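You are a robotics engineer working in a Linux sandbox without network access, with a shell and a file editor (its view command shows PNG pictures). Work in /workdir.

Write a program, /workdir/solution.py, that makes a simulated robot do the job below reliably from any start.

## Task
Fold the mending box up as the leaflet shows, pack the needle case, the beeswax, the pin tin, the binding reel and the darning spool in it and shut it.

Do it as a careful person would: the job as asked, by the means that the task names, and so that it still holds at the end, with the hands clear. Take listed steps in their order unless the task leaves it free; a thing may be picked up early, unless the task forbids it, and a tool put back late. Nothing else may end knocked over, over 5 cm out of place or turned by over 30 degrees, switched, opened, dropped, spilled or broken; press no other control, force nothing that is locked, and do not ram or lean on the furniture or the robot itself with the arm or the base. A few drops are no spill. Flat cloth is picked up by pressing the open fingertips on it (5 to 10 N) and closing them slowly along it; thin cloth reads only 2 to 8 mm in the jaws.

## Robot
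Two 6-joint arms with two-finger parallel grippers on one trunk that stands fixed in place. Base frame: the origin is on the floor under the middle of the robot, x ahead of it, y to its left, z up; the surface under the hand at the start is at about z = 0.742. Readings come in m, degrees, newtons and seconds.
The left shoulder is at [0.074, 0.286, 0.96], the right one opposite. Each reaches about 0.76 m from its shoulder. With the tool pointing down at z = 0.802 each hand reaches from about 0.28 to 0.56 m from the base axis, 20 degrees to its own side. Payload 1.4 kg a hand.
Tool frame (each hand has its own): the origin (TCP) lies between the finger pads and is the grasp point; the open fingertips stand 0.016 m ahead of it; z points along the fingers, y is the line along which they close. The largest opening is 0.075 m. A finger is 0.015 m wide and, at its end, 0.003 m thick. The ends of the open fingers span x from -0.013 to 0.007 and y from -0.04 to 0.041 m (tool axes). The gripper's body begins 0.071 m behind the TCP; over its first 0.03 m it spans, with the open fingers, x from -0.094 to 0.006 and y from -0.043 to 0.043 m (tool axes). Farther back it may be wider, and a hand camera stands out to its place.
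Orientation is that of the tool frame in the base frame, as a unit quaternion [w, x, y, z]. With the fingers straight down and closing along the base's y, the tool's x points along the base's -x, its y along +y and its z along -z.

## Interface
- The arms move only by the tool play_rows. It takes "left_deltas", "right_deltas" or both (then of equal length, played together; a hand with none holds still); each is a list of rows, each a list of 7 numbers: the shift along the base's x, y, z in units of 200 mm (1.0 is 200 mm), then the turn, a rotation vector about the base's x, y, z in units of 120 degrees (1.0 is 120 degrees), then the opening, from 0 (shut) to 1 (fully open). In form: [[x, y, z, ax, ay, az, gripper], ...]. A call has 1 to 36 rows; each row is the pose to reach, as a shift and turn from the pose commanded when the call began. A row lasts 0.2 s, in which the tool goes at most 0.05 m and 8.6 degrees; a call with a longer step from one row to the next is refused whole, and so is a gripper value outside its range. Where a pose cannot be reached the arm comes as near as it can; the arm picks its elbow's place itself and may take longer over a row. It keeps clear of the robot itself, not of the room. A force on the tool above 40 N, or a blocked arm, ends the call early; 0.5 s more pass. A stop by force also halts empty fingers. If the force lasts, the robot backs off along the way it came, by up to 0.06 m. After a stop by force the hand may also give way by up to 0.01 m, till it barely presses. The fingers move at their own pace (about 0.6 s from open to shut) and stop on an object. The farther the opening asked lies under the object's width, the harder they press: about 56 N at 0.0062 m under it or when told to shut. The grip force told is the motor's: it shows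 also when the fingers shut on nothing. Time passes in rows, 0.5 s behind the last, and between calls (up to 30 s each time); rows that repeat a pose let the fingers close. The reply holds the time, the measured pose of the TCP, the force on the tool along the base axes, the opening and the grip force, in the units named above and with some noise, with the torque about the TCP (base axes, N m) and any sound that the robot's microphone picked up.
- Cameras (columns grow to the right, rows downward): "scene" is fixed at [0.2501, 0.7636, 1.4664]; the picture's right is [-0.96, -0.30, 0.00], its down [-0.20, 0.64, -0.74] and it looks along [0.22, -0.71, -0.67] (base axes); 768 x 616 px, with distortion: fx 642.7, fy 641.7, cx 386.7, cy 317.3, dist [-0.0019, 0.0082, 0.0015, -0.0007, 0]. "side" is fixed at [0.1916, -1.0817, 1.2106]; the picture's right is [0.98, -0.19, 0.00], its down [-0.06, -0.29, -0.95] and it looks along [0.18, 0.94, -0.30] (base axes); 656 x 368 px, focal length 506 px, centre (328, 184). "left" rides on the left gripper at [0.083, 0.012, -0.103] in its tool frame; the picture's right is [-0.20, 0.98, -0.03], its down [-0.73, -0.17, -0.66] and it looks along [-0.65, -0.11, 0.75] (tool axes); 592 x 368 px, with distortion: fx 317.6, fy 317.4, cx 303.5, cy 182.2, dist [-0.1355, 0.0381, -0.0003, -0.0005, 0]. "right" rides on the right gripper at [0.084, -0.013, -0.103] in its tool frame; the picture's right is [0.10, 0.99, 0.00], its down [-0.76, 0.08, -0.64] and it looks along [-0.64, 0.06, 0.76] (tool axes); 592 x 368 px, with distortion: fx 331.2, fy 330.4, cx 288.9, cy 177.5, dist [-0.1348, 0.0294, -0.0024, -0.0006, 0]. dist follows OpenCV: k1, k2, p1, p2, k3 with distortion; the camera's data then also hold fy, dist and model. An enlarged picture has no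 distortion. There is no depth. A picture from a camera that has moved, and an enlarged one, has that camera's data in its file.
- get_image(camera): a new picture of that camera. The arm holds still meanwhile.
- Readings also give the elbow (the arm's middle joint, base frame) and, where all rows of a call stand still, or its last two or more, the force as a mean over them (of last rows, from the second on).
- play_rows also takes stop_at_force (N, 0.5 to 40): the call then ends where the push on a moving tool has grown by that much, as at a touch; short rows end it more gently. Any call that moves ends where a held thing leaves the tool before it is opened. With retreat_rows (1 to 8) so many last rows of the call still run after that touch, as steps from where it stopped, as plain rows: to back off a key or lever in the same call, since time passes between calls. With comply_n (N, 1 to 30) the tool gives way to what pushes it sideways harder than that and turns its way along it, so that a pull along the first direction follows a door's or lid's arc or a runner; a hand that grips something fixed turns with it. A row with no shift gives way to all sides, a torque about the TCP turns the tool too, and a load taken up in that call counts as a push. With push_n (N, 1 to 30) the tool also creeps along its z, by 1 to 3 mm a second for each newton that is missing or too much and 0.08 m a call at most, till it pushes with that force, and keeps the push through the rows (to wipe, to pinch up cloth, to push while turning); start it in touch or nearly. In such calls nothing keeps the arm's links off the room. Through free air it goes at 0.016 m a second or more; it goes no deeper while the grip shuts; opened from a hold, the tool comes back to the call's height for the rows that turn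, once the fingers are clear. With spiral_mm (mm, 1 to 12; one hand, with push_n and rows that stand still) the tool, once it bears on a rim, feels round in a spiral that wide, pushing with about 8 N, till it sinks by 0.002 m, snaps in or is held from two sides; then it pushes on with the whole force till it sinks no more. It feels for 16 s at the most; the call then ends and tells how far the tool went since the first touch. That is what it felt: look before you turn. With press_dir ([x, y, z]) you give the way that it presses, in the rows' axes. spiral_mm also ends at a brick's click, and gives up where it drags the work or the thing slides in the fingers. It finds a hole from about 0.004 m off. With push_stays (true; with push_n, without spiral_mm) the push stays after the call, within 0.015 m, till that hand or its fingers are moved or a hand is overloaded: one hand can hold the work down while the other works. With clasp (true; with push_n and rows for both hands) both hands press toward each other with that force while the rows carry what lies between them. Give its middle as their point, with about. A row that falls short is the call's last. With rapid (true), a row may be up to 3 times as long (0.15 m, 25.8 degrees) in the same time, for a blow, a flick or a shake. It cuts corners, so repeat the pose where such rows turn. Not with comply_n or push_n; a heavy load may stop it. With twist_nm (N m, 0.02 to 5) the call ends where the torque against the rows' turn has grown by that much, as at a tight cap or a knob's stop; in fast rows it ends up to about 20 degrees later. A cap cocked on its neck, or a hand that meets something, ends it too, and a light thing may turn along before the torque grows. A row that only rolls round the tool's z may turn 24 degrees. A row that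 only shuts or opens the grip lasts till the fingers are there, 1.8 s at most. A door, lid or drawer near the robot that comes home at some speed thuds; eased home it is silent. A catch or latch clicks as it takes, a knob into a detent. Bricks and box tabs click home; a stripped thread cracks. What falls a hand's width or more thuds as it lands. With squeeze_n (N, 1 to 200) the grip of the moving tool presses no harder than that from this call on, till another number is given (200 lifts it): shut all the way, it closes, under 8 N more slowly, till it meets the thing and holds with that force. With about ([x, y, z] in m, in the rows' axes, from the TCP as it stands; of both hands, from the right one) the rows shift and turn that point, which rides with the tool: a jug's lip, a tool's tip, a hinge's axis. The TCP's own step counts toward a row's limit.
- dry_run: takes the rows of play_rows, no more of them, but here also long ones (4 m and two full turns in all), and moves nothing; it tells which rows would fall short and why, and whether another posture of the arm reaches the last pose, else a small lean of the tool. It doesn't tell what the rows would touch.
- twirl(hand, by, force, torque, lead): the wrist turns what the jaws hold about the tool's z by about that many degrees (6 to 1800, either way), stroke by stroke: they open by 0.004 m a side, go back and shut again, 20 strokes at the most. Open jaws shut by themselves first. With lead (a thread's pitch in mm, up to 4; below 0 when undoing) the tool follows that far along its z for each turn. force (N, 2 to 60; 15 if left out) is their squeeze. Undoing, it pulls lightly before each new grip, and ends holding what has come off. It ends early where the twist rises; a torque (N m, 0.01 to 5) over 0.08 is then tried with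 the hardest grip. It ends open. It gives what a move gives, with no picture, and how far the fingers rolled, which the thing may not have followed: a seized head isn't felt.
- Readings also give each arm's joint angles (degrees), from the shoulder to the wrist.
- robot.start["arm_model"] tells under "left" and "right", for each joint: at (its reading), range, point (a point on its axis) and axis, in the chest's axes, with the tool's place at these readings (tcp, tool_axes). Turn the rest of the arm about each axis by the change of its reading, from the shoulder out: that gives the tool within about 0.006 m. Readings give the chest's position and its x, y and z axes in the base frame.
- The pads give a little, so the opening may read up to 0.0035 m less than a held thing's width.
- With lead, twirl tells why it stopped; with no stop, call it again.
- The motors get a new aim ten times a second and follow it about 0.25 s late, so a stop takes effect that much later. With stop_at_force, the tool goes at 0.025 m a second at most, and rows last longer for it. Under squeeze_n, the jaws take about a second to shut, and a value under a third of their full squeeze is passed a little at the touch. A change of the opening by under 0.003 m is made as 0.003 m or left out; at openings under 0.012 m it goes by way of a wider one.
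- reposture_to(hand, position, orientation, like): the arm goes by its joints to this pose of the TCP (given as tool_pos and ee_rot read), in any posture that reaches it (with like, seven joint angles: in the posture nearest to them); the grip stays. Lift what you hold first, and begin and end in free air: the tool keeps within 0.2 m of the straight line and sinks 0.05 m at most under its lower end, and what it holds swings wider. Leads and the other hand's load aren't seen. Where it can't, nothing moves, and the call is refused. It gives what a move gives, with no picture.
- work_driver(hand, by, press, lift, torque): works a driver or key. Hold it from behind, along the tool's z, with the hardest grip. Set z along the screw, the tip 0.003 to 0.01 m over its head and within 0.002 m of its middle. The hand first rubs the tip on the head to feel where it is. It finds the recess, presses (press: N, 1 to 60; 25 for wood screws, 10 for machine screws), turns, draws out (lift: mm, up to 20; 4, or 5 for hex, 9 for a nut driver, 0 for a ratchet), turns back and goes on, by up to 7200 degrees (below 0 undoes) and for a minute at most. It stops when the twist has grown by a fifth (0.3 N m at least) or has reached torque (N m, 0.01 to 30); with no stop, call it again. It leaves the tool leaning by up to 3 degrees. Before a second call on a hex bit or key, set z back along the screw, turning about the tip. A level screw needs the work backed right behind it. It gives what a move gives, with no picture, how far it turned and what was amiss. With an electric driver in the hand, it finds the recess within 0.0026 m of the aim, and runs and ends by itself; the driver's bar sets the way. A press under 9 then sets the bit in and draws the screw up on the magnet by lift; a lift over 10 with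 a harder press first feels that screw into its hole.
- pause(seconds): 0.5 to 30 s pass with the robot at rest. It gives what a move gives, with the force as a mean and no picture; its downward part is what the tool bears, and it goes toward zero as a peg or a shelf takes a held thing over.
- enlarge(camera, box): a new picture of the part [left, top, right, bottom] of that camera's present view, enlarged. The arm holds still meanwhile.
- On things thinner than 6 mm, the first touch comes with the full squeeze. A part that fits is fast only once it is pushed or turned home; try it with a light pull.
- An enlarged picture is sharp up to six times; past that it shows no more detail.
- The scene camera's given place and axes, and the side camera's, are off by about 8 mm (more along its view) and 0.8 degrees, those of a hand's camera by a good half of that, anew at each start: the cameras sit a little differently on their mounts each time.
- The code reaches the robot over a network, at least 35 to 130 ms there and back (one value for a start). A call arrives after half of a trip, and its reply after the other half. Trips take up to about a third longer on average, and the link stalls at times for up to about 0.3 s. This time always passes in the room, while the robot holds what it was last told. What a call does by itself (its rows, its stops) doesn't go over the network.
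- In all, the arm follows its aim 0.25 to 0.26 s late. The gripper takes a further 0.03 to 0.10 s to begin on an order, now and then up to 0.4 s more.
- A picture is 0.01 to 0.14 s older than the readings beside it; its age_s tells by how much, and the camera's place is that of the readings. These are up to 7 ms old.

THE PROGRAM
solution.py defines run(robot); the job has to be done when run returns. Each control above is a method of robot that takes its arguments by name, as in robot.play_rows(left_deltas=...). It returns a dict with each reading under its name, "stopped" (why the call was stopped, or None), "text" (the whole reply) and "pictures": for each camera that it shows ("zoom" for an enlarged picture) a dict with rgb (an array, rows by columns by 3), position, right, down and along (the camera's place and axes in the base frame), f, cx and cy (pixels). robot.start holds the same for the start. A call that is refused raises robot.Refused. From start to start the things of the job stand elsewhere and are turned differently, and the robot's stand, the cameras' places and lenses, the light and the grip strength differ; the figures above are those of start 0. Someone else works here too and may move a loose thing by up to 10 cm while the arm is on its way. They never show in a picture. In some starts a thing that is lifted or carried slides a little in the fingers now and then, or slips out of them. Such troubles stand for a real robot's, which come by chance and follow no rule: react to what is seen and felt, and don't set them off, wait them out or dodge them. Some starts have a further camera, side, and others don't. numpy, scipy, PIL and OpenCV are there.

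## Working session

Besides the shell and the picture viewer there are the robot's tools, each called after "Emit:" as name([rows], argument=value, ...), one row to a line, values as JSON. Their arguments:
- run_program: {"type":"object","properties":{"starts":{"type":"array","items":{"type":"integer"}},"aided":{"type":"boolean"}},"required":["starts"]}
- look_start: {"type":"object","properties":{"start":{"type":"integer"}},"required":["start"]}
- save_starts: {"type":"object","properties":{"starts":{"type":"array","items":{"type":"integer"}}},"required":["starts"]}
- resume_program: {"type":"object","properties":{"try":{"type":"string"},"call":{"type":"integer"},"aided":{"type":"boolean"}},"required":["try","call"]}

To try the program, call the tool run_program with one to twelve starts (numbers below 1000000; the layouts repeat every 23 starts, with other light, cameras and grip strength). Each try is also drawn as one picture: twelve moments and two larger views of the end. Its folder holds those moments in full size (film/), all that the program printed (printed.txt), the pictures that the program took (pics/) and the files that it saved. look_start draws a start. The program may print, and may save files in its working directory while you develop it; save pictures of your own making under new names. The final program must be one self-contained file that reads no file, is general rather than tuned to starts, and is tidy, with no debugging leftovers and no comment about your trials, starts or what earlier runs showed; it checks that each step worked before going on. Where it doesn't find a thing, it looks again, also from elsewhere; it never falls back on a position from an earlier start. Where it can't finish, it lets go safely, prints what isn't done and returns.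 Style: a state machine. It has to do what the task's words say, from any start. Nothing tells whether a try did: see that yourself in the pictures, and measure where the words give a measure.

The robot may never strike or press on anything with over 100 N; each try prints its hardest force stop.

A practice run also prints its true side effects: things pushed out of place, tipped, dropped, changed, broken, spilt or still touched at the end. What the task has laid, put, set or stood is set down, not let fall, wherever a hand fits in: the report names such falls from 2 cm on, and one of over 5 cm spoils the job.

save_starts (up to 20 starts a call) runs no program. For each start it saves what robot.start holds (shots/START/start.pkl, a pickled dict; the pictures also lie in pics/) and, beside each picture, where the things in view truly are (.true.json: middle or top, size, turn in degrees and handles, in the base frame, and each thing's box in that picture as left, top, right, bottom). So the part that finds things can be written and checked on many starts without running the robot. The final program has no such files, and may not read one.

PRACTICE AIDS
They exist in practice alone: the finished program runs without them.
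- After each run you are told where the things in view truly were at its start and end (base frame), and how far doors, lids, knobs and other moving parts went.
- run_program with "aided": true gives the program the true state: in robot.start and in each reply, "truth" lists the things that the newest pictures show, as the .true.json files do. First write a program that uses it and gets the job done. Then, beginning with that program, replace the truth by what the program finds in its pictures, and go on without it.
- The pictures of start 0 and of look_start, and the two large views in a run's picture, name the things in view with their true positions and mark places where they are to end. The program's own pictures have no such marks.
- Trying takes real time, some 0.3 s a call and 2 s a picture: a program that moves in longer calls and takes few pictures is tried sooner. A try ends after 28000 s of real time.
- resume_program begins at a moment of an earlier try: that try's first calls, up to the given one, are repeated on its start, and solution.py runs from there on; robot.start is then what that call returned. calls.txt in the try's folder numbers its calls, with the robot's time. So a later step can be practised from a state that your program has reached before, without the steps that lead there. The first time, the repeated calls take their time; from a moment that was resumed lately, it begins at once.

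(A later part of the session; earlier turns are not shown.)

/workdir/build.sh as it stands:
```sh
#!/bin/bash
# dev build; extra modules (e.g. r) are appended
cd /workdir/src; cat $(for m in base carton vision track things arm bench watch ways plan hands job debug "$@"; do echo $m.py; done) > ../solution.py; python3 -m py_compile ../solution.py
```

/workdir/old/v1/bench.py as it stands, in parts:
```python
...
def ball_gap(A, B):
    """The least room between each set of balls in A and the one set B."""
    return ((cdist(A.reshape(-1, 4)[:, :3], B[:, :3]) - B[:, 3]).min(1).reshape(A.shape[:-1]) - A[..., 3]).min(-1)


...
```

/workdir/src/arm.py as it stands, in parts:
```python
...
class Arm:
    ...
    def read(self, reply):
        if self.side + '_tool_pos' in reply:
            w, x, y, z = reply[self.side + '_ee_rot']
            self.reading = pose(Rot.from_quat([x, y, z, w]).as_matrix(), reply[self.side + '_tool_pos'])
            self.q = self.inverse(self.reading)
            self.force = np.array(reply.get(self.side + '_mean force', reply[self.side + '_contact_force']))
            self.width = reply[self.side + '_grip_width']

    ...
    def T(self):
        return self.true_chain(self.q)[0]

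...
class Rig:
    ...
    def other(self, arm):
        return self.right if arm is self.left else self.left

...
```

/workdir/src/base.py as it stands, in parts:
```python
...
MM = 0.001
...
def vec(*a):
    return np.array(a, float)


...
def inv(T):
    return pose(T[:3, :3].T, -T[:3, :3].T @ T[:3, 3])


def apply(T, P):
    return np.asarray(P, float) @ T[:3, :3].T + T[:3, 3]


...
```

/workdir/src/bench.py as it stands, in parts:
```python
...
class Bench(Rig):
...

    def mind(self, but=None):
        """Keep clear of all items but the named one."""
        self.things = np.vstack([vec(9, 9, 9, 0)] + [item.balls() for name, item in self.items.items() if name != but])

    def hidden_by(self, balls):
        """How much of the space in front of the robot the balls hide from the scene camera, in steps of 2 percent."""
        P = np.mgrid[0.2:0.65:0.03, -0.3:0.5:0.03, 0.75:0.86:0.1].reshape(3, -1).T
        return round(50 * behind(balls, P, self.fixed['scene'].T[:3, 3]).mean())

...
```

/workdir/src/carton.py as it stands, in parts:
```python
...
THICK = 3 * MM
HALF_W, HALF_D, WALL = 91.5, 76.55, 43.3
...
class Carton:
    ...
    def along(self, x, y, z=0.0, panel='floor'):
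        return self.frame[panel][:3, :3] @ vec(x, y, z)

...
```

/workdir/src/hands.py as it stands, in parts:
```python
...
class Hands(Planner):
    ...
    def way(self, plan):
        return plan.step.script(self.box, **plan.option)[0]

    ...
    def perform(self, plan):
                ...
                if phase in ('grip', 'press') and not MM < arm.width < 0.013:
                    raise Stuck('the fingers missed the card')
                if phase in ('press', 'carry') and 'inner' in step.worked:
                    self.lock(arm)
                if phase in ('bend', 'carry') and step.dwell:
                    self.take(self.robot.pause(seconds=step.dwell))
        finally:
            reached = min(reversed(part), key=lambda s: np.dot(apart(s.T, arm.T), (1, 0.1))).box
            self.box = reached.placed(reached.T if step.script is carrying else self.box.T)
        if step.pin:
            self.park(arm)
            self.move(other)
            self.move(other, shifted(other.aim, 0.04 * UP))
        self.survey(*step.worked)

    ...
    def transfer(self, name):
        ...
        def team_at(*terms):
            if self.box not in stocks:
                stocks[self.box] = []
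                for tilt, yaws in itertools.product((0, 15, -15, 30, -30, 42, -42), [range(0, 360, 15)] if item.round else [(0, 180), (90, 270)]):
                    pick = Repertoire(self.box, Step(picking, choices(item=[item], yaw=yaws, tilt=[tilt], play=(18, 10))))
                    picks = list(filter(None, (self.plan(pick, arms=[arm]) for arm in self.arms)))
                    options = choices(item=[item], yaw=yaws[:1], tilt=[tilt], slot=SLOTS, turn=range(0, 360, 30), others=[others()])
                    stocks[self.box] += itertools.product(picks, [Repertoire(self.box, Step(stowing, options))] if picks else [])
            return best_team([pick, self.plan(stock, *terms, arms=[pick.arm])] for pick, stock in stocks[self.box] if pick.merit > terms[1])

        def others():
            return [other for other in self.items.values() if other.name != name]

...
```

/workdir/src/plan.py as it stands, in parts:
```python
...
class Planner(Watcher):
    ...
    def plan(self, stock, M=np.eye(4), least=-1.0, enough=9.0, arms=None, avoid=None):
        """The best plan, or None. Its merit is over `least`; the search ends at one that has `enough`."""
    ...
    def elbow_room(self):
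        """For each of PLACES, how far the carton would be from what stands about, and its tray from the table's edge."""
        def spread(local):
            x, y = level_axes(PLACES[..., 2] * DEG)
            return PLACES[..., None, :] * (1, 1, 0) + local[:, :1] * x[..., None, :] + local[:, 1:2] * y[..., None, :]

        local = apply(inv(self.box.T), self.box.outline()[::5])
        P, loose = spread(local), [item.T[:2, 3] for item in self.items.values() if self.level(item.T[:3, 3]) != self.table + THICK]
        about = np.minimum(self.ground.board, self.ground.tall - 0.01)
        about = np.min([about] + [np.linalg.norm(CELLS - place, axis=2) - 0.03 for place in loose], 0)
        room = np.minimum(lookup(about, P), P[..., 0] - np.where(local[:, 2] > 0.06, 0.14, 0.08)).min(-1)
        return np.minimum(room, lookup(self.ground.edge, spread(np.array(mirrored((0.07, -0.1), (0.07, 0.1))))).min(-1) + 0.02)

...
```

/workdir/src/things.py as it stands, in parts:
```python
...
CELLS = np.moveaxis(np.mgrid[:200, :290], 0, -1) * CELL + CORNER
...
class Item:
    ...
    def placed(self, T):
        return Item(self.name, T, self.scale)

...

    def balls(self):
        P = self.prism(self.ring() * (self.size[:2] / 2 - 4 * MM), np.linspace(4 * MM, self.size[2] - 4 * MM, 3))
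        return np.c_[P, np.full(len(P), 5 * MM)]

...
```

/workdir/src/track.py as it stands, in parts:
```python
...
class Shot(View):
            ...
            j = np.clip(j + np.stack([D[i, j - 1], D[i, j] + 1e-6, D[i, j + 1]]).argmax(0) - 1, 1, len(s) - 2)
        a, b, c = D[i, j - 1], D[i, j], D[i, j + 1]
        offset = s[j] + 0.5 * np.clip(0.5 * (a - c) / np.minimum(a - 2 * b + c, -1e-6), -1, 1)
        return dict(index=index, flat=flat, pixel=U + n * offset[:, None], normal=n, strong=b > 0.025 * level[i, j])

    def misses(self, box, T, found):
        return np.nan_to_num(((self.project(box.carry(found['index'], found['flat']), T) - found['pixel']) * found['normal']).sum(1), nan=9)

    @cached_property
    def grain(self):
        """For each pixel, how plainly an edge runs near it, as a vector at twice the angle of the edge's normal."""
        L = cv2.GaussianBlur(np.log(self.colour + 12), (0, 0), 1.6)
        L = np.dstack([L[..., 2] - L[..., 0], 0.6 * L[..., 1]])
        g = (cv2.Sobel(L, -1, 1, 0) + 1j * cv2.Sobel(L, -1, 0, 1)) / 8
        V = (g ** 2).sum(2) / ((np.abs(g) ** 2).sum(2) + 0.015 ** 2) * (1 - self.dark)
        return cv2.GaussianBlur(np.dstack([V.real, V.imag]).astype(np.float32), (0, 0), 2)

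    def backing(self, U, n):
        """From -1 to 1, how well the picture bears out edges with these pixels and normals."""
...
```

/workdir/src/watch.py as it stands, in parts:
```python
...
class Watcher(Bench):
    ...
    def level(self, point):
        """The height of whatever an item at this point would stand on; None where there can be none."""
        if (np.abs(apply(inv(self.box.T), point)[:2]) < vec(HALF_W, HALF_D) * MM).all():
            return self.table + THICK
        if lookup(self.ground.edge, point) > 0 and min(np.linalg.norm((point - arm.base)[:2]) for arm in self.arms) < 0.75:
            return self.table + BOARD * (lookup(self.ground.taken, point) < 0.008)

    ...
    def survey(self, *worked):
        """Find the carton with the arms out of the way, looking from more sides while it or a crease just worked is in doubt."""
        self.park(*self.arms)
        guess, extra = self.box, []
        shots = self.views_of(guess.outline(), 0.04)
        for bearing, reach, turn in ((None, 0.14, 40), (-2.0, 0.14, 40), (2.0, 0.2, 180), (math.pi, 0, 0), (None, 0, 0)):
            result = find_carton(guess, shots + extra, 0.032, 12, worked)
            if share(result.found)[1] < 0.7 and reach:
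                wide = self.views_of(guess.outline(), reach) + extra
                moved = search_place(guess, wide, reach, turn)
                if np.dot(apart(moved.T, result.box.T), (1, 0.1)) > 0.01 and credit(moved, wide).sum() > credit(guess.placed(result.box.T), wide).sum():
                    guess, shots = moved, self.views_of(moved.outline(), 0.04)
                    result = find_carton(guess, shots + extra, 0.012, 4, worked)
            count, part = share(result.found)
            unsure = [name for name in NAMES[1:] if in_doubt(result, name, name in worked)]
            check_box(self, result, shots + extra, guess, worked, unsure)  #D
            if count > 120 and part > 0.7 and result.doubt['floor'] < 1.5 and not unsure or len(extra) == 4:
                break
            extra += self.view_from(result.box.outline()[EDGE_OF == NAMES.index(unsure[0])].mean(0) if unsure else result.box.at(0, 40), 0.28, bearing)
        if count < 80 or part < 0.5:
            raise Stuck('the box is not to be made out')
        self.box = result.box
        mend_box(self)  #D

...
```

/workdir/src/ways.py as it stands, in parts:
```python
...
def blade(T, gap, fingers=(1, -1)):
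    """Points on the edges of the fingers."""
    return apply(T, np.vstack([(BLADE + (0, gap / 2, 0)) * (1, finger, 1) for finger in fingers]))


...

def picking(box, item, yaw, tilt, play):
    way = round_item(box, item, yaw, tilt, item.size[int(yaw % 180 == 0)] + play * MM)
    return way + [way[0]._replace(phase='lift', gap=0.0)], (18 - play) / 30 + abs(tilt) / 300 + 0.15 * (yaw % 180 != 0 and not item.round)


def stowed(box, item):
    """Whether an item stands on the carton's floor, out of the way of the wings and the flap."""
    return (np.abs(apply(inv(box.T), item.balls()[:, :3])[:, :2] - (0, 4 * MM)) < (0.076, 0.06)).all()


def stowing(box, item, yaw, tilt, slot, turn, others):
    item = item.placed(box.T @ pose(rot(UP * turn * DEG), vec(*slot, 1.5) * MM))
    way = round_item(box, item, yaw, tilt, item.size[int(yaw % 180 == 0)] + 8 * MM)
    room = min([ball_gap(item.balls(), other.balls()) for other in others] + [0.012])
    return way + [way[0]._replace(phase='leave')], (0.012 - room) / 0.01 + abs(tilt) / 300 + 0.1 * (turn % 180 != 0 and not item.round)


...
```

```bash
cd /workdir && python3 - <<'E'
s=open('src/bench.py').read()
a=s.index("    def mind"); b=s.index("    def hidden_by")
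s=s[:a]+'''    def contains(self, point):
        return (np.abs(apply(inv(self.box.T), point)[:2]) < vec(HALF_W, HALF_D) * MM).all()

    def loose_items(self):
        return [item for item in self.items.values() if not self.contains(item.T[:3, 3])]

    def mind(self, but=None):
        """Keep clear of all items outside the carton but the named one."""
        self.things = np.vstack([vec(9, 9, 9, 0)] + [item.balls() for item in self.loose_items() if item.name != but])

    def adopt(self, box):
        """Take this for the carton's state; what is in it goes along."""
        M = box.T @ inv(self.box.T)
        self.items.update({name: item.placed(M @ item.T) for name, item in self.items.items() if self.contains(item.T[:3, 3])})
        self.box = box

'''+s[b:]
open('src/bench.py','w').write(s)
s=open('src/watch.py').read()
s=s.replace("if (np.abs(apply(inv(self.box.T), point)[:2]) < vec(HALF_W, HALF_D) * MM).all():","if self.contains(point):").replace("self.box = result.box","self.adopt(result.box)")
open('src/watch.py','w').write(s)
s=open('src/hands.py').read()
s=s.replace("self.box = result.box","self.adopt(result.box)").replace("self.box = reached.placed(reached.T if step.script is carrying else self.box.T)","self.adopt(reached if step.script is carrying else reached.placed(self.box.T))").replace("play=(18, 10))","play=(18, 10), others=[others()])")
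open('src/hands.py','w').write(s)
s=open('src/plan.py').read()
s=s.replace("        P, loose = spread(local), [item.T[:2, 3] for item in self.items.values() if self.level(item.T[:3, 3]) != self.table + THICK]\n        about = np.minimum(self.ground.board, self.ground.tall - 0.01)\n        about = np.min([about] + [np.linalg.norm(CELLS - place, axis=2) - 0.03 for place in loose], 0)\n","        P, loose = spread(local), [np.linalg.norm(CELLS - item.T[:2, 3], axis=2) - 0.03 for item in self.loose_items()]\n        about = np.min([self.ground.board, self.ground.tall - 0.01] + loose, 0)\n")
open('src/plan.py','w').write(s)
s=open('src/ways.py').read()
s=s.replace('''def picking(box, item, yaw, tilt, play):''','''def crowding(balls, others):
    """A cost that grows from 0 to 1 as the room between the balls and the other items shrinks from 10 mm to 1 mm."""
    return max([(0.01 - ball_gap(balls, other.balls())) / 0.009 for other in others] + [0])


def finger_balls(station):
    P = blade(station.T, station.gap)[::5]
    return np.c_[P, 0 * P[:, 0]]


def picking(box, item, yaw, tilt, play, others):''')
s=s.replace('''    return way + [way[0]._replace(phase='lift', gap=0.0)], (18 - play) / 30 + abs(tilt) / 300 + 0.15 * (yaw % 180 != 0 and not item.round)
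''','''    cost = (18 - play) / 30 + abs(tilt) / 300 + 0.15 * (yaw % 180 != 0 and not item.round)
    return way + [way[0]._replace(phase='lift', gap=0.0)], cost + crowding(finger_balls(way[-1]), others) / 2
''')
s=s.replace('''    room = min([ball_gap(item.balls(), other.balls()) for other in others] + [0.012])
    return way + [way[0]._replace(phase='leave')], (0.012 - room) / 0.01 + abs(tilt) / 300 + 0.1 * (turn % 180 != 0 and not item.round)
''','''    cost = abs(tilt) / 300 + 0.1 * (turn % 180 != 0 and not item.round)
    return way + [way[0]._replace(phase='leave')], cost + crowding(np.vstack([item.balls(), finger_balls(way[-1])]), others)
''')
s=s.replace("< (0.076, 0.06)","< (0.08, 0.064)")
open('src/ways.py','w').write(s)
s=open('src/things.py').read()
s=s.replace('''    def balls(self):
        P = self.prism''','''    @cached_property
    def balls(self):
        P = self.prism''')
open('src/things.py','w').write(s)
E
sed -i -E 's/(item|other)\.balls\(\)/\1.balls/g' src/*.py; sed -i 's/^SLOTS = .*/SLOTS = [(0, 2), (-46, -27), (46, -27), (-46, 31), (46, 31)]/' src/hands.py; ./build.sh
export OMP_NUM_THREADS=1 OPENBLAS_NUM_THREADS=1; (nohup python3 dry.py 18 0 1 2 4 5 6 7 8 9 10 > /tmp/dryA.txt 2>&1 &) ; (nohup python3 dry.py 11 12 13 14 15 16 17 19 20 21 22 > /tmp/dryB.txt 2>&1 &); sleep 170; cat /tmp/dry[AB].txt
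```

```text
The box is folded, packed and shut.
# 18 cpu 114 sim 967 moves 10 min merit [0.34, 0.38, 0.45]
The box is folded, packed and shut.
# 11 cpu 124 sim 1087 moves 14 min merit [0.31, 0.32, 0.42]
```

Emit:
run_program(starts=[92,95,99,113], aided=true)

```text
start 92: the program ran to its end; ended at 311 s after 138 calls; force stops 0; side effects: none; picture: runs/044_start92/film.png
truly, at the start (base frame, m): mending box middle [0.393, 0.149, 0.744], turned -24.0 degrees; needle case middle [0.455, -0.146, 0.759], turned -168.0 degrees; mending box inside top [0.394, 0.15, 0.745], turned -24.0 degrees; beeswax middle [0.452, -0.228, 0.761], turned 29.0 degrees; pin tin middle [0.549, -0.106, 0.761], turned 166.0 degrees; binding reel middle [0.601, -0.211, 0.762], turned 114.0 degrees; darning spool middle [0.553, -0.208, 0.765], turned -119.0 degrees; mending box front wall middle [0.354, 0.059, 0.744], turned to -0.0 degrees (shut 90.0, open 0.0); mending box wall top middle [0.344, 0.036, 0.744], turned to -0.0 degrees (shut 90.0, open 0.0); mending box inner wall middle [0.334, 0.013, 0.744], turned to 0.0 degrees (shut 90.0, open 0.0); mending box left front ear middle [0.25, 0.102, 0.744], turned to -0.0 degrees (shut 90.0, open 0.0); mending box left side middle [0.29, 0.194, 0.744], turned to 0.0 degrees (shut 90.0, open 0.0); mending box right front ear middle [0.457, 0.012, 0.744], turned to -0.0 degrees (shut 90.0, open 0.0); mending box right side middle [0.497, 0.103, 0.744], turned to 0.0 degrees (shut 90.0, open 0.0); mending box back wall middle [0.433, 0.239, 0.744], turned to -0.0 degrees (shut 90.0, open 0.0); notions board middle [0.524, -0.178, 0.747], turned -101.0 degrees
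truly, at the end (base frame, m): mending box middle [0.393, 0.149, 0.744], turned -24.0 degrees; needle case middle [0.455, -0.146, 0.759], turned -168.0 degrees; mending box inside top [0.394, 0.15, 0.745], turned -24.0 degrees; beeswax middle [0.452, -0.228, 0.761], turned 29.0 degrees; pin tin middle [0.549, -0.106, 0.761], turned 166.0 degrees; binding reel middle [0.601, -0.211, 0.762], turned 114.0 degrees; darning spool middle [0.553, -0.208, 0.765], turned -119.0 degrees; mending box lid flap middle [0.505, 0.405, 0.744], turned to 0.0 degrees (shut 90.0, open 0.0); mending box left lid wing middle [0.376, 0.368, 0.744], turned to 0.0 degrees (shut 90.0, open 0.0); mending box lid middle [0.47, 0.324, 0.744], turned to 0.0 degrees (shut 90.0, open 0.0); mending box right lid wing middle [0.566, 0.285, 0.744], turned to 0.0 degrees (shut 90.0, open 0.0); mending box left back ear middle [0.329, 0.283, 0.744], turned to 0.0 degrees (shut 90.0, open 0.0); mending box back wall middle [0.433, 0.239, 0.744], turned to -0.0 degrees (shut 90.0, open 0.0); mending box right back ear middle [0.536, 0.193, 0.744], turned to 0.0 degrees (shut 90.0, open 0.0); mending box left side middle [0.29, 0.194, 0.744], turned to 0.0 degrees (shut 90.0, open 0.0); mending box leaflet middle [0.782, 0.244, 0.875], turned -84.0 degrees
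truly, parts that move: mending box front wall turns from 90 (shut) to 0 (open) degrees: -0 at the start, -0 to -0 on the way, -0 at the end; mending box wall top turns from 90 (shut) to 0 (open) degrees: -0 at the start, -0 to -0 on the way, -0 at the end; mending box inner wall turns from 90 (shut) to 0 (open) degrees: 0 at the start, 0 to 0 on the way, 0 at the end; mending box left front ear turns from 90 (shut) to 0 (open) degrees: -0 at the start, -0 to -0 on the way, -0 at the end; mending box left side turns from 90 (shut) to 0 (open) degrees: 0 at the start, 0 to 0 on the way, 0 at the end; mending box right front ear turns from 90 (shut) to 0 (open) degrees: -0 at the start, -0 to -0 on the way, -0 at the end; mending box right side turns from 90 (shut) to 0 (open) degrees: 0 at the start, 0 to 0 on the way, 0 at the end; mending box back wall turns from 90 (shut) to 0 (open) degrees: -0 at the start, -0 to -0 on the way, -0 at the end
Trying to raise the side walls: there is no place for the box where the hands can work on it
Trying to clear the hands: no free way for the left arm
Trying to clear the hands: no free way for the left arm
Trying to clear the hands: no free way for the left arm
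Trying to clear the hands: no free way for the left arm
Trying to clear the hands: no free way for the left arm
Trying to clear the hands: no free way for the left arm
Trying to clear the hands: no free way for the left arm
Trying to clear the hands: no free way for the left arm
Trying to clear the hands: no free way for the left arm
Trying to clear the hands: no free way for the left arm
Trying to clear the hands: no free way for the left arm
Trying to clear the hands: no free way for the left arm
Trying to clear the hands: no free way for the left arm
Trying to clear the hands: no free way for the left arm
Trying to clear the hands: no free way for the left arm
Trying to clear the hands: no free way for the left arm
Trying to clear the hands: no free way for the left arm
Trying to clear the hands: no free way for the left arm
Trying to clear the hands: no free way for the left arm
Trying to clear the hands: no free way for the left arm
Trying to clear the hands: no free way for the left arm
Trying to clear the hands: no free way for the left arm
Trying to clear the hands: no free way for the left arm
Trying to clear the hands: no free way for the left arm
Trying to clear the hands: no free way for the left arm
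Trying to clear the hands: no free way for the left arm
Trying to clear the hands: no free way for the left arm
Trying to clear the hands: no free way for the left arm
Trying to clear the hands: no free way for the left arm
Trying to clear the hands: no free way for the left arm
Not done: could not clear the hands, nor do what comes after that.

start 95: the program ran to its end; ended at 1177 s after 745 calls; force stops 1, the hardest at 118 N; side effects: none; picture: runs/044_start95/film.png
truly, at the start (base frame, m): mending box middle [0.521, 0.168, 0.736], turned 2.0 degrees; needle case middle [0.527, -0.095, 0.752], turned 167.0 degrees; mending box inside top [0.521, 0.17, 0.737], turned 2.0 degrees; beeswax middle [0.573, -0.188, 0.754], turned -68.0 degrees; pin tin middle [0.375, -0.163, 0.754], turned -6.0 degrees; binding reel middle [0.472, -0.232, 0.753], turned 135.0 degrees; darning spool middle [0.439, -0.115, 0.759], turned -66.0 degrees; mending box left front ear middle [0.412, 0.063, 0.736], turned to -0.0 degrees (shut 90.0, open 0.0); mending box left side middle [0.407, 0.164, 0.736], turned to 0.0 degrees (shut 90.0, open 0.0); mending box left back ear middle [0.404, 0.261, 0.736], turned to 0.0 degrees (shut 90.0, open 0.0); mending box front wall middle [0.525, 0.07, 0.736], turned to -0.0 degrees (shut 90.0, open 0.0); mending box wall top middle [0.526, 0.045, 0.736], turned to -0.0 degrees (shut 90.0, open 0.0); mending box inner wall middle [0.526, 0.021, 0.736], turned to 0.0 degrees (shut 90.0, open 0.0); mending box left lid wing middle [0.41, 0.358, 0.736], turned to 0.0 degrees (shut 90.0, open 0.0); mending box back wall middle [0.517, 0.266, 0.736], turned to -0.0 degrees (shut 90.0, open 0.0); notions board middle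 [0.486, -0.16, 0.739], turned 91.0 degrees
truly, at the end (base frame, m): mending box middle [0.427, 0.153, 0.736], turned -28.0 degrees; needle case middle [0.527, -0.095, 0.752], turned 167.0 degrees; mending box inside top [0.428, 0.155, 0.737], turned -28.0 degrees; beeswax middle [0.573, -0.188, 0.754], turned -68.0 degrees; pin tin middle [0.375, -0.163, 0.754], turned -6.0 degrees; binding reel middle [0.472, -0.232, 0.753], turned 135.0 degrees; darning spool middle [0.439, -0.115, 0.759], turned -66.0 degrees; mending box left lid wing middle [0.428, 0.373, 0.736], turned to 1.3 degrees (shut 90.0, open 0.0); mending box left back ear middle [0.401, 0.251, 0.759], turned to 89.3 degrees (shut 90.0, open 0.0); mending box left side middle [0.345, 0.197, 0.757], turned to 84.8 degrees (shut 90.0, open 0.0)
truly, parts that move: mending box left front ear turns from 90 (shut) to 0 (open) degrees: -0 at the start, -12.5 to 153.9 on the way, 83.3 at the end; mending box left side turns from 90 (shut) to 0 (open) degrees: 0 at the start, 0 to 142 on the way, 84.8 at the end; mending box left back ear turns from 90 (shut) to 0 (open) degrees: 0 at the start, -9.7 to 150.9 on the way, 89.3 at the end; mending box front wall turns from 90 (shut) to 0 (open) degrees: -0 at the start, -0.1 to 91.2 on the way, 17.6 at the end; mending box wall top turns from 90 (shut) to 0 (open) degrees: -0 at the start, -0 to 97.8 on the way, 56.8 at the end; mending box inner wall turns from 90 (shut) to 0 (open) degrees: 0 at the start, 0 to 76.8 on the way, 37.9 at the end; mending box left lid wing turns from 90 (shut) to 0 (open) degrees: 0 at the start, 0 to 1.5 on the way, 1.3 at the end; mending box back wall turns from 90 (shut) to 0 (open) degrees: -0 at the start, -1.2 to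 2.9 on the way, 0 at the end
Trying to lock the front wall: the fingers missed the card
Trying to lock the front wall: the move was cut short: stopped in row 2 (right hand): the force on the tool passed its limit at 118 N (the readings are from after the stop); the commanded pose is now the measured one
Trying to square the side walls: the fingers missed the card
Trying to square the side walls: the fingers missed the card
Trying to square the side walls: the fingers missed the card
Trying to square the side walls: the fingers missed the card
Trying to square the side walls: the fingers missed the card
Trying to square the side walls: the fingers missed the card
Trying to square the side walls: the fingers missed the card
Trying to square the side walls: the fingers missed the card
Trying to square the side walls: the fingers missed the card
Trying to square the side walls: the fingers missed the card
Not done: could not square the side walls, nor do what comes after that.

start 99: the program ran to its end; ended at 1247 s after 716 calls; force stops 0; side effects: none; picture: runs/044_start99/film.png
truly, at the start (base frame, m): mending box middle [0.267, 0.282, 0.731], turned -81.0 degrees; needle case middle [0.397, -0.044, 0.748], turned -69.0 degrees; mending box inside top [0.268, 0.282, 0.733], turned -81.0 degrees; beeswax middle [0.364, 0.012, 0.749], turned 110.0 degrees; pin tin middle [0.454, 0.056, 0.749], turned -2.0 degrees; binding reel middle [0.54, 0.004, 0.749], turned -17.0 degrees; darning spool middle [0.476, -0.018, 0.755], turned -37.0 degrees; mending box back wall middle [0.364, 0.297, 0.731], turned to 0.0 degrees (shut 90.0, open 0.0); mending box right back ear middle [0.381, 0.186, 0.731], turned to 0.0 degrees (shut 90.0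, open 0.0); mending box lid middle [0.456, 0.312, 0.731], turned to 0.0 degrees (shut 90.0, open 0.0); mending box right side middle [0.284, 0.17, 0.731], turned to 0.0 degrees (shut 90.0, open 0.0); mending box left back ear middle [0.346, 0.409, 0.731], turned to 0.0 degrees (shut 90.0, open 0.0); mending box right lid wing middle [0.474, 0.21, 0.731], turned to 0.0 degrees (shut 90.0, open 0.0); mending box left side middle [0.249, 0.394, 0.731], turned to -0.0 degrees (shut 90.0, open 0.0); mending box left lid wing middle [0.443, 0.414, 0.731], turned to 0.0 degrees (shut 90.0, open 0.0); mending box front wall middle [0.17, 0.267, 0.731], turned to -0.0 degrees (shut 90.0, open 0.0)
truly, at the end (base frame, m): mending box middle [0.395, 0.271, 0.732], turned 31.0 degrees; needle case middle [0.397, -0.044, 0.748], turned -69.0 degrees; mending box inside top [0.394, 0.272, 0.733], turned 31.0 degrees; beeswax middle [0.364, 0.012, 0.749], turned 110.0 degrees; pin tin middle [0.454, 0.056, 0.749], turned -2.0 degrees; binding reel middle [0.54, 0.004, 0.749], turned -17.0 degrees; darning spool middle [0.476, -0.018, 0.755], turned -37.0 degrees; mending box left lid wing middle [0.207, 0.385, 0.732], turned to 1.3 degrees (shut 90.0, open 0.0); mending box lid flap middle [0.252, 0.511, 0.732], turned to 0.0 degrees (shut 90.0, open 0.0); mending box lid middle [0.298, 0.435, 0.732], turned to 0.0 degrees (shut 90.0, open 0.0); mending box left back ear middle [0.299, 0.299, 0.754], turned to 89.0 degrees (shut 90.0, open 0.0); mending box back wall middle [0.345, 0.355, 0.732], turned to -0.0 degrees (shut 90.0, open 0.0); mending box right lid wing middle [0.385, 0.49, 0.732], turned to 1.3 degrees (shut 90.0, open 0.0); mending box right back ear middle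 [0.416, 0.369, 0.754], turned to 88.7 degrees (shut 90.0, open 0.0); mending box left side middle [0.315, 0.223, 0.753], turned to 86.8 degrees (shut 90.0, open 0.0); mending box right side middle [0.475, 0.318, 0.753], turned to 86.2 degrees (shut 90.0, open 0.0)
truly, parts that move: mending box back wall turns from 90 (shut) to 0 (open) degrees: 0 at the start, -1.2 to 5.2 on the way, -0 at the end; mending box right back ear turns from 90 (shut) to 0 (open) degrees: 0 at the start, -16.2 to 149.9 on the way, 88.7 at the end; mending box lid turns from 90 (shut) to 0 (open) degrees: 0 at the start, 0 to 1.3 on the way, 0 at the end; mending box right side turns from 90 (shut) to 0 (open) degrees: 0 at the start, 0 to 144.7 on the way, 86.2 at the end; mending box left back ear turns from 90 (shut) to 0 (open) degrees: 0 at the start, -18 to 150.5 on the way, 89 at the end; mending box right lid wing turns from 90 (shut) to 0 (open) degrees: 0 at the start, 0 to 1.5 on the way, 1.3 at the end; mending box left side turns from 90 (shut) to 0 (open) degrees: -0 at the start, -0 to 145.3 on the way, 86.8 at the end; mending box left lid wing turns from 90 (shut) to 0 (open) degrees: 0 at the start, 0 to 1.9 on the way, 1.3 at the end
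Trying to find the box: no free way for the right arm
Trying to find the box: the right camera gets no good view of the box
Trying to lock the front wall: the fingers missed the card
Trying to fold in the ears: there is no place for the box where the hands can work on it
Trying to fold in the ears: there is no place for the box where the hands can work on it
Trying to fold in the ears: there is no place for the box where the hands can work on it
Trying to fold in the ears: there is no place for the box where the hands can work on it
Trying to fold in the ears: there is no place for the box where the hands can work on it
Trying to fold in the ears: there is no place for the box where the hands can work on it
Trying to fold in the ears: there is no place for the box where the hands can work on it
Trying to fold in the ears: there is no place for the box where the hands can work on it
Trying to fold in the ears: there is no place for the box where the hands can work on it
Trying to fold in the ears: there is no place for the box where the hands can work on it
Not done: could not fold in the ears, nor do what comes after that.

start 113: the program crashed; ended at 166 s after 99 calls; force stops 0; side effects: none; picture: runs/044_start113/film.png
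truly, at the start (base frame, m): mending box middle [0.307, 0.326, 0.74], turned -86.0 degrees; needle case middle [0.523, -0.055, 0.757], turned 166.0 degrees; mending box inside top [0.309, 0.326, 0.741], turned -86.0 degrees; beeswax middle [0.425, -0.105, 0.757], turned 150.0 degrees; pin tin middle [0.404, -0.001, 0.758], turned 119.0 degrees; binding reel middle [0.428, 0.043, 0.756], turned -106.0 degrees; darning spool middle [0.508, -0.005, 0.762], turned -179.0 degrees; mending box right side middle [0.314, 0.213, 0.74], turned to 0.0 degrees (shut 90.0, open 0.0); mending box right front ear middle [0.214, 0.206, 0.74], turned to -0.0 degrees (shut 90.0, open 0.0); mending box right back ear middle [0.412, 0.219, 0.74], turned to 0.0 degrees (shut 90.0, open 0.0); mending box front wall middle [0.209, 0.319, 0.74], turned to -0.0 degrees (shut 90.0, open 0.0); mending box wall top middle [0.184, 0.317, 0.74], turned to -0.0 degrees (shut 90.0, open 0.0); mending box inner wall middle [0.16, 0.316, 0.74], turned to 0.0 degrees (shut 90.0, open 0.0); mending box back wall middle [0.405, 0.332, 0.74], turned to -0.0 degrees (shut 90.0, open 0.0); mending box right lid wing middle [0.507, 0.235, 0.74], turned to 0.0 degrees (shut 90.0, open 0.0); mending box left side middle [0.299, 0.438, 0.74], turned to 0.0 degrees (shut 90.0, open 0.0)
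truly, at the end (base frame, m): mending box middle [0.306, 0.326, 0.74], turned -86.0 degrees; needle case middle [0.523, -0.055, 0.757], turned 166.0 degrees; mending box inside top [0.308, 0.326, 0.741], turned -86.0 degrees; beeswax middle [0.425, -0.105, 0.757], turned 150.0 degrees; pin tin middle [0.404, -0.001, 0.758], turned 119.0 degrees; binding reel middle [0.428, 0.043, 0.756], turned -106.0 degrees; darning spool middle [0.508, -0.005, 0.762], turned -179.0 degrees; mending box left front ear middle [0.198, 0.431, 0.74], turned to 0.0 degrees (shut 90.0, open 0.0); mending box left side middle [0.298, 0.439, 0.74], turned to 0.0 degrees (shut 90.0, open 0.0); mending box front wall middle [0.208, 0.319, 0.74], turned to 0.0 degrees (shut 90.0, open 0.0); mending box wall top middle [0.184, 0.317, 0.74], turned to -0.0 degrees (shut 90.0, open 0.0); mending box inner wall middle [0.159, 0.315, 0.74], turned to -0.0 degrees (shut 90.0, open 0.0); mending box left back ear middle [0.393, 0.445, 0.751], turned to 28.5 degrees (shut 90.0, open 0.0); mending box right front ear middle [0.214, 0.206, 0.74], turned to 0.0 degrees (shut 90.0, open 0.0); mending box back wall middle [0.404, 0.333, 0.74], turned to 0.0 degrees (shut 90.0, open 0.0); mending box right side middle [0.314, 0.213, 0.74], turned to 0.0 degrees (shut 90.0, open 0.0)
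truly, parts that move: mending box right side turns from 90 (shut) to 0 (open) degrees: 0 at the start, 0 to 0 on the way, 0 at the end; mending box right front ear turns from 90 (shut) to 0 (open) degrees: -0 at the start, -0 to -0 on the way, 0 at the end; mending box right back ear turns from 90 (shut) to 0 (open) degrees: 0 at the start, 0 to 0 on the way, 0 at the end; mending box front wall turns from 90 (shut) to 0 (open) degrees: -0 at the start, -0 to -0 on the way, 0 at the end; mending box wall top turns from 90 (shut) to 0 (open) degrees: -0 at the start, -0 to -0 on the way, -0 at the end; mending box inner wall turns from 90 (shut) to 0 (open) degrees: 0 at the start, 0 to 0 on the way, -0 at the end; mending box back wall turns from 90 (shut) to 0 (open) degrees: -0 at the start, -0 to -0 on the way, 0 at the end; mending box right lid wing turns from 90 (shut) to 0 (open) degrees: 0 at the start, 0 to 0 on the way, 0 at the end
Trying to raise the side walls: no hand can take hold of the box to move it
Traceback (most recent call last):
  File "solution.py", line 2128, in run
    Job(robot).run()
    ~~~~~~~~~~~~~~^^
  File "solution.py", line 2010, in run
    state.action()
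    ~~~~~~~~~~~~^^
  File "solution.py", line 2063, in raise_side
    self.work(steps)
    ~~~~~~~~~^^^^^^^
  File "solution.py", line 1772, in work
    plan, = self.arrange(team_at)
            ~~~~~~~~~~~~^^^^^^^^^
  File "solution.py", line 1745, in arrange
    plan = self.slide_plan(route)
  File "solution.py", line 1756, in slide_plan
    handles = [['front']] * self.locked + [[name for name in NAMES if name[:-1] in kinds and box[name] > 18] for kinds in (('side',), ('ear', 'rear'))]
              ~~~~~~~~~~~~^~~~~~~~~~~~~
TypeError: can't multiply sequence by non-int of type 'numpy.bool'
```

```bash
cd /workdir; cat /tmp/dryA.txt /tmp/dryB.txt; ls runs | tail -8; wc -l src/*.py; cat build.sh
```

```text
The box is folded, packed and shut.
# 18 cpu 114 sim 967 moves 10 min merit [0.34, 0.38, 0.45]
The box is folded, packed and shut.
# 0 cpu 82 sim 989 moves 10 min merit [0.58, 0.58, 0.6]
The box is folded, packed and shut.
# 1 cpu 217 sim 988 moves 10 min merit [0.3, 0.41, 0.45]
The box is folded, packed and shut.
# 2 cpu 209 sim 989 moves 12 min merit [0.38, 0.4, 0.44]
The box is folded, packed and shut.
# 4 cpu 181 sim 1051 moves 13 min merit [0.44, 0.59, 0.61]
Trying to raise the side walls: there is no place for the box where the hands can work on it
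Trying to raise the side walls: there is no place for the box where the hands can work on it
Trying to raise the side walls: there is no place for the box where the hands can work on it
Trying to raise the side walls: there is no place for the box where the hands can work on it
Trying to raise the side walls: there is no place for the box where the hands can work on it
Trying to raise the side walls: there is no place for the box where the hands can work on it
Trying to raise the side walls: there is no place for the box where the hands can work on it
Trying to raise the side walls: there is no place for the box where the hands can work on it
Trying to raise the side walls: there is no place for the box where the hands can work on it
Trying to raise the side walls: there is no place for the box where the hands can work on it
Trying to raise the side walls: there is no place for the box where the hands can work on it
Trying to raise the side walls: there is no place for the box where the hands can work on it
Trying to raise the side walls: there is no place for the box where the hands can work on it
Trying to raise the side walls: there is no place for the box where the hands can work on it
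Trying to raise the side walls: there is no place for the box where the hands can work on it
Trying to raise the side walls: there is no place for the box where the hands can work on it
Not done: could not raise the side walls, nor do what comes after that.
# 5 cpu 710 sim 5 moves 16 min merit []
Trying to raise the side walls: no hand can take hold of the box to move it
Trying to raise the side walls: no hand can take hold of the box to move it
Trying to raise the side walls: no hand can take hold of the box to move it
Trying to raise the side walls: no hand can take hold of the box to move it
Trying to raise the side walls: no hand can take hold of the box to move it
Trying to raise the side walls: no hand can take hold of the box to move it
Trying to raise the side walls: no hand can take hold of the box to move it
Trying to raise the side walls: no hand can take hold of the box to move it
Trying to raise the side walls: no hand can take hold of the box to move it
Trying to raise the side walls: no hand can take hold of the box to move it
Trying to raise the side walls: no hand can take hold of the box to move it
Trying to raise the side walls: no hand can take hold of the box to move it
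Trying to raise the side walls: no hand can take hold of the box to move it
Trying to raise the side walls: no hand can take hold of the box to move it
Trying to raise the side walls: no hand can take hold of the box to move it
Not done: could not raise the side walls, nor do what comes after that.
# 6 cpu 124 sim 34 moves 15 min merit [1.0]
The box is folded, packed and shut.
# 7 cpu 132 sim 960 moves 11 min merit [0.27, 0.42, 0.45]
The box is folded, packed and shut.
# 8 cpu 126 sim 938 moves 8 min merit [0.34, 0.47, 0.61]
Trying to raise the side walls: no hand can take hold of the box to move it
Trying to raise the side walls: no hand can take hold of the box to move it
Trying to raise the side walls: no hand can take hold of the box to move it
Trying to raise the side walls: no hand can take hold of the box to move it
Trying to raise the side walls: no hand can take hold of the box to move it
Trying to raise the side walls: no hand can take hold of the box to move it
Trying to raise the side walls: no hand can take hold of the box to move it
Trying to raise the side walls: no hand can take hold of the box to move it
Trying to raise the side walls: no hand can take hold of the box to move it
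Trying to raise the side walls: no hand can take hold of the box to move it
Trying to raise the side walls: no hand can take hold of the box to move it
Trying to raise the side walls: no hand can take hold of the box to move it
Trying to raise the side walls: no hand can take hold of the box to move it
Trying to raise the side walls: no hand can take hold of the box to move it
Not done: could not raise the side walls, nor do what comes after that.
# 9 cpu 230 sim 166 moves 14 min merit [0.39, 0.39]
The box is folded, packed and shut.
# 11 cpu 124 sim 1087 moves 14 min merit [0.31, 0.32, 0.42]
The box is folded, packed and shut.
# 12 cpu 115 sim 971 moves 8 min merit [0.46, 0.61, 0.62]
The box is folded, packed and shut.
# 13 cpu 187 sim 944 moves 9 min merit [0.31, 0.43, 0.45]
The box is folded, packed and shut.
# 14 cpu 244 sim 961 moves 10 min merit [0.34, 0.42, 0.43]
The box is folded, packed and shut.
# 15 cpu 102 sim 955 moves 9 min merit [0.47, 0.48, 0.5]
Trying to raise the side walls: no hand can take hold of the box to move it
Trying to raise the side walls: no hand can take hold of the box to move it
Trying to raise the side walls: no hand can take hold of the box to move it
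Trying to raise the side walls: no hand can take hold of the box to move it
Trying to raise the side walls: no hand can take hold of the box to move it
Trying to raise the side walls: no hand can take hold of the box to move it
Trying to raise the side walls: no hand can take hold of the box to move it
Trying to raise the side walls: no hand can take hold of the box to move it
Trying to raise the side walls: no hand can take hold of the box to move it
Trying to raise the side walls: no hand can take hold of the box to move it
Trying to raise the side walls: no hand can take hold of the box to move it
Trying to raise the side walls: no hand can take hold of the box to move it
Trying to raise the side walls: no hand can take hold of the box to move it
Trying to raise the side walls: no hand can take hold of the box to move it
Trying to raise the side walls: no hand can take hold of the box to move it
Trying to raise the side walls: no hand can take hold of the box to move it
Not done: could not raise the side walls, nor do what comes after that.
# 16 cpu 96 sim 4 moves 16 min merit []
Trying to raise the side walls: no hand can take hold of the box to move it
Trying to raise the side walls: no hand can take hold of the box to move it
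Trying to raise the side walls: no hand can take hold of the box to move it
Trying to raise the side walls: no hand can take hold of the box to move it
Trying to raise the side walls: no hand can take hold of the box to move it
Trying to raise the side walls: no hand can take hold of the box to move it
Trying to raise the side walls: no hand can take hold of the box to move it
Trying to raise the side walls: no hand can take hold of the box to move it
Trying to raise the side walls: no hand can take hold of the box to move it
Trying to raise the side walls: no hand can take hold of the box to move it
Trying to raise the side walls: no hand can take hold of the box to move it
Trying to raise the side walls: no hand can take hold of the box to move it
Trying to raise the side walls: no hand can take hold of the box to move it
Trying to raise the side walls: no hand can take hold of the box to move it
Not done: could not raise the side walls, nor do what comes after that.
# 17 cpu 82 sim 66 moves 14 min merit [0.43, 1.0]
The box is folded, packed and shut.
# 19 cpu 147 sim 986 moves 9 min merit [0.35, 0.42, 0.48]
Trying to raise the side walls: there is no place for the box where the hands can work on it
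Trying to raise the side walls: there is no place for the box where the hands can work on it
Trying to raise the side walls: there is no place for the box where the hands can work on it
Trying to raise the side walls: there is no place for the box where the hands can work on it
Trying to raise the side walls: there is no place for the box where the hands can work on it
Trying to raise the side walls: there is no place for the box where the hands can work on it
Trying to raise the side walls: there is no place for the box where the hands can work on it
Trying to raise the side walls: there is no place for the box where the hands can work on it
Trying to raise the side walls: there is no place for the box where the hands can work on it
Trying to raise the side walls: there is no place for the box where the hands can work on it
Trying to raise the side walls: there is no place for the box where the hands can work on it
Trying to raise the side walls: there is no place for the box where the hands can work on it
Trying to raise the side walls: there is no place for the box where the hands can work on it
Trying to raise the side walls: there is no place for the box where the hands can work on it
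Trying to raise the side walls: there is no place for the box where the hands can work on it
Trying to raise the side walls: there is no place for the box where the hands can work on it
Not done: could not raise the side walls, nor do what comes after that.
# 20 cpu 107 sim 82 moves 16 min merit []
Trying to raise the side walls: no hand can take hold of the box to move it
Trying to raise the side walls: no hand can take hold of the box to move it
Trying to raise the side walls: no hand can take hold of the box to move it
Trying to raise the side walls: no hand can take hold of the box to move it
Trying to raise the side walls: no hand can take hold of the box to move it
Trying to raise the side walls: no hand can take hold of the box to move it
Trying to raise the side walls: no hand can take hold of the box to move it
Trying to raise the side walls: no hand can take hold of the box to move it
Trying to raise the side walls: no hand can take hold of the box to move it
Trying to raise the side walls: no hand can take hold of the box to move it
Trying to raise the side walls: no hand can take hold of the box to move it
Trying to raise the side walls: no hand can take hold of the box to move it
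Trying to raise the side walls: no hand can take hold of the box to move it
Trying to raise the side walls: no hand can take hold of the box to move it
Trying to raise the side walls: no hand can take hold of the box to move it
Trying to raise the side walls: no hand can take hold of the box to move it
Not done: could not raise the side walls, nor do what comes after that.
# 21 cpu 31 sim 4 moves 16 min merit []
The box is folded, packed and shut.
# 22 cpu 127 sim 980 moves 10 min merit [0.42, 0.46, 0.5]
043_start95
043_start96
043_start97
043_start99
044_start113
044_start92
044_start95
044_start99
   253 src/arm.py
    91 src/base.py
   110 src/bench.py
    17 src/c.py
   139 src/carton.py
    89 src/debug.py
     4 src/e.py
   251 src/hands.py
   165 src/job.py
   156 src/plan.py
     6 src/r.py
    17 src/steps0.py
   151 src/things.py
   227 src/track.py
    43 src/vision.py
   232 src/watch.py
   310 src/ways.py
   130 src/x.py
  2391 total
#!/bin/bash
# dev build; extra modules (e.g. r) are appended
cd /workdir/src; cat $(for m in base carton vision track things arm bench watch ways plan hands job debug "$@"; do echo $m.py; done) > ../solution.py; python3 -m py_compile ../solution.py
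```

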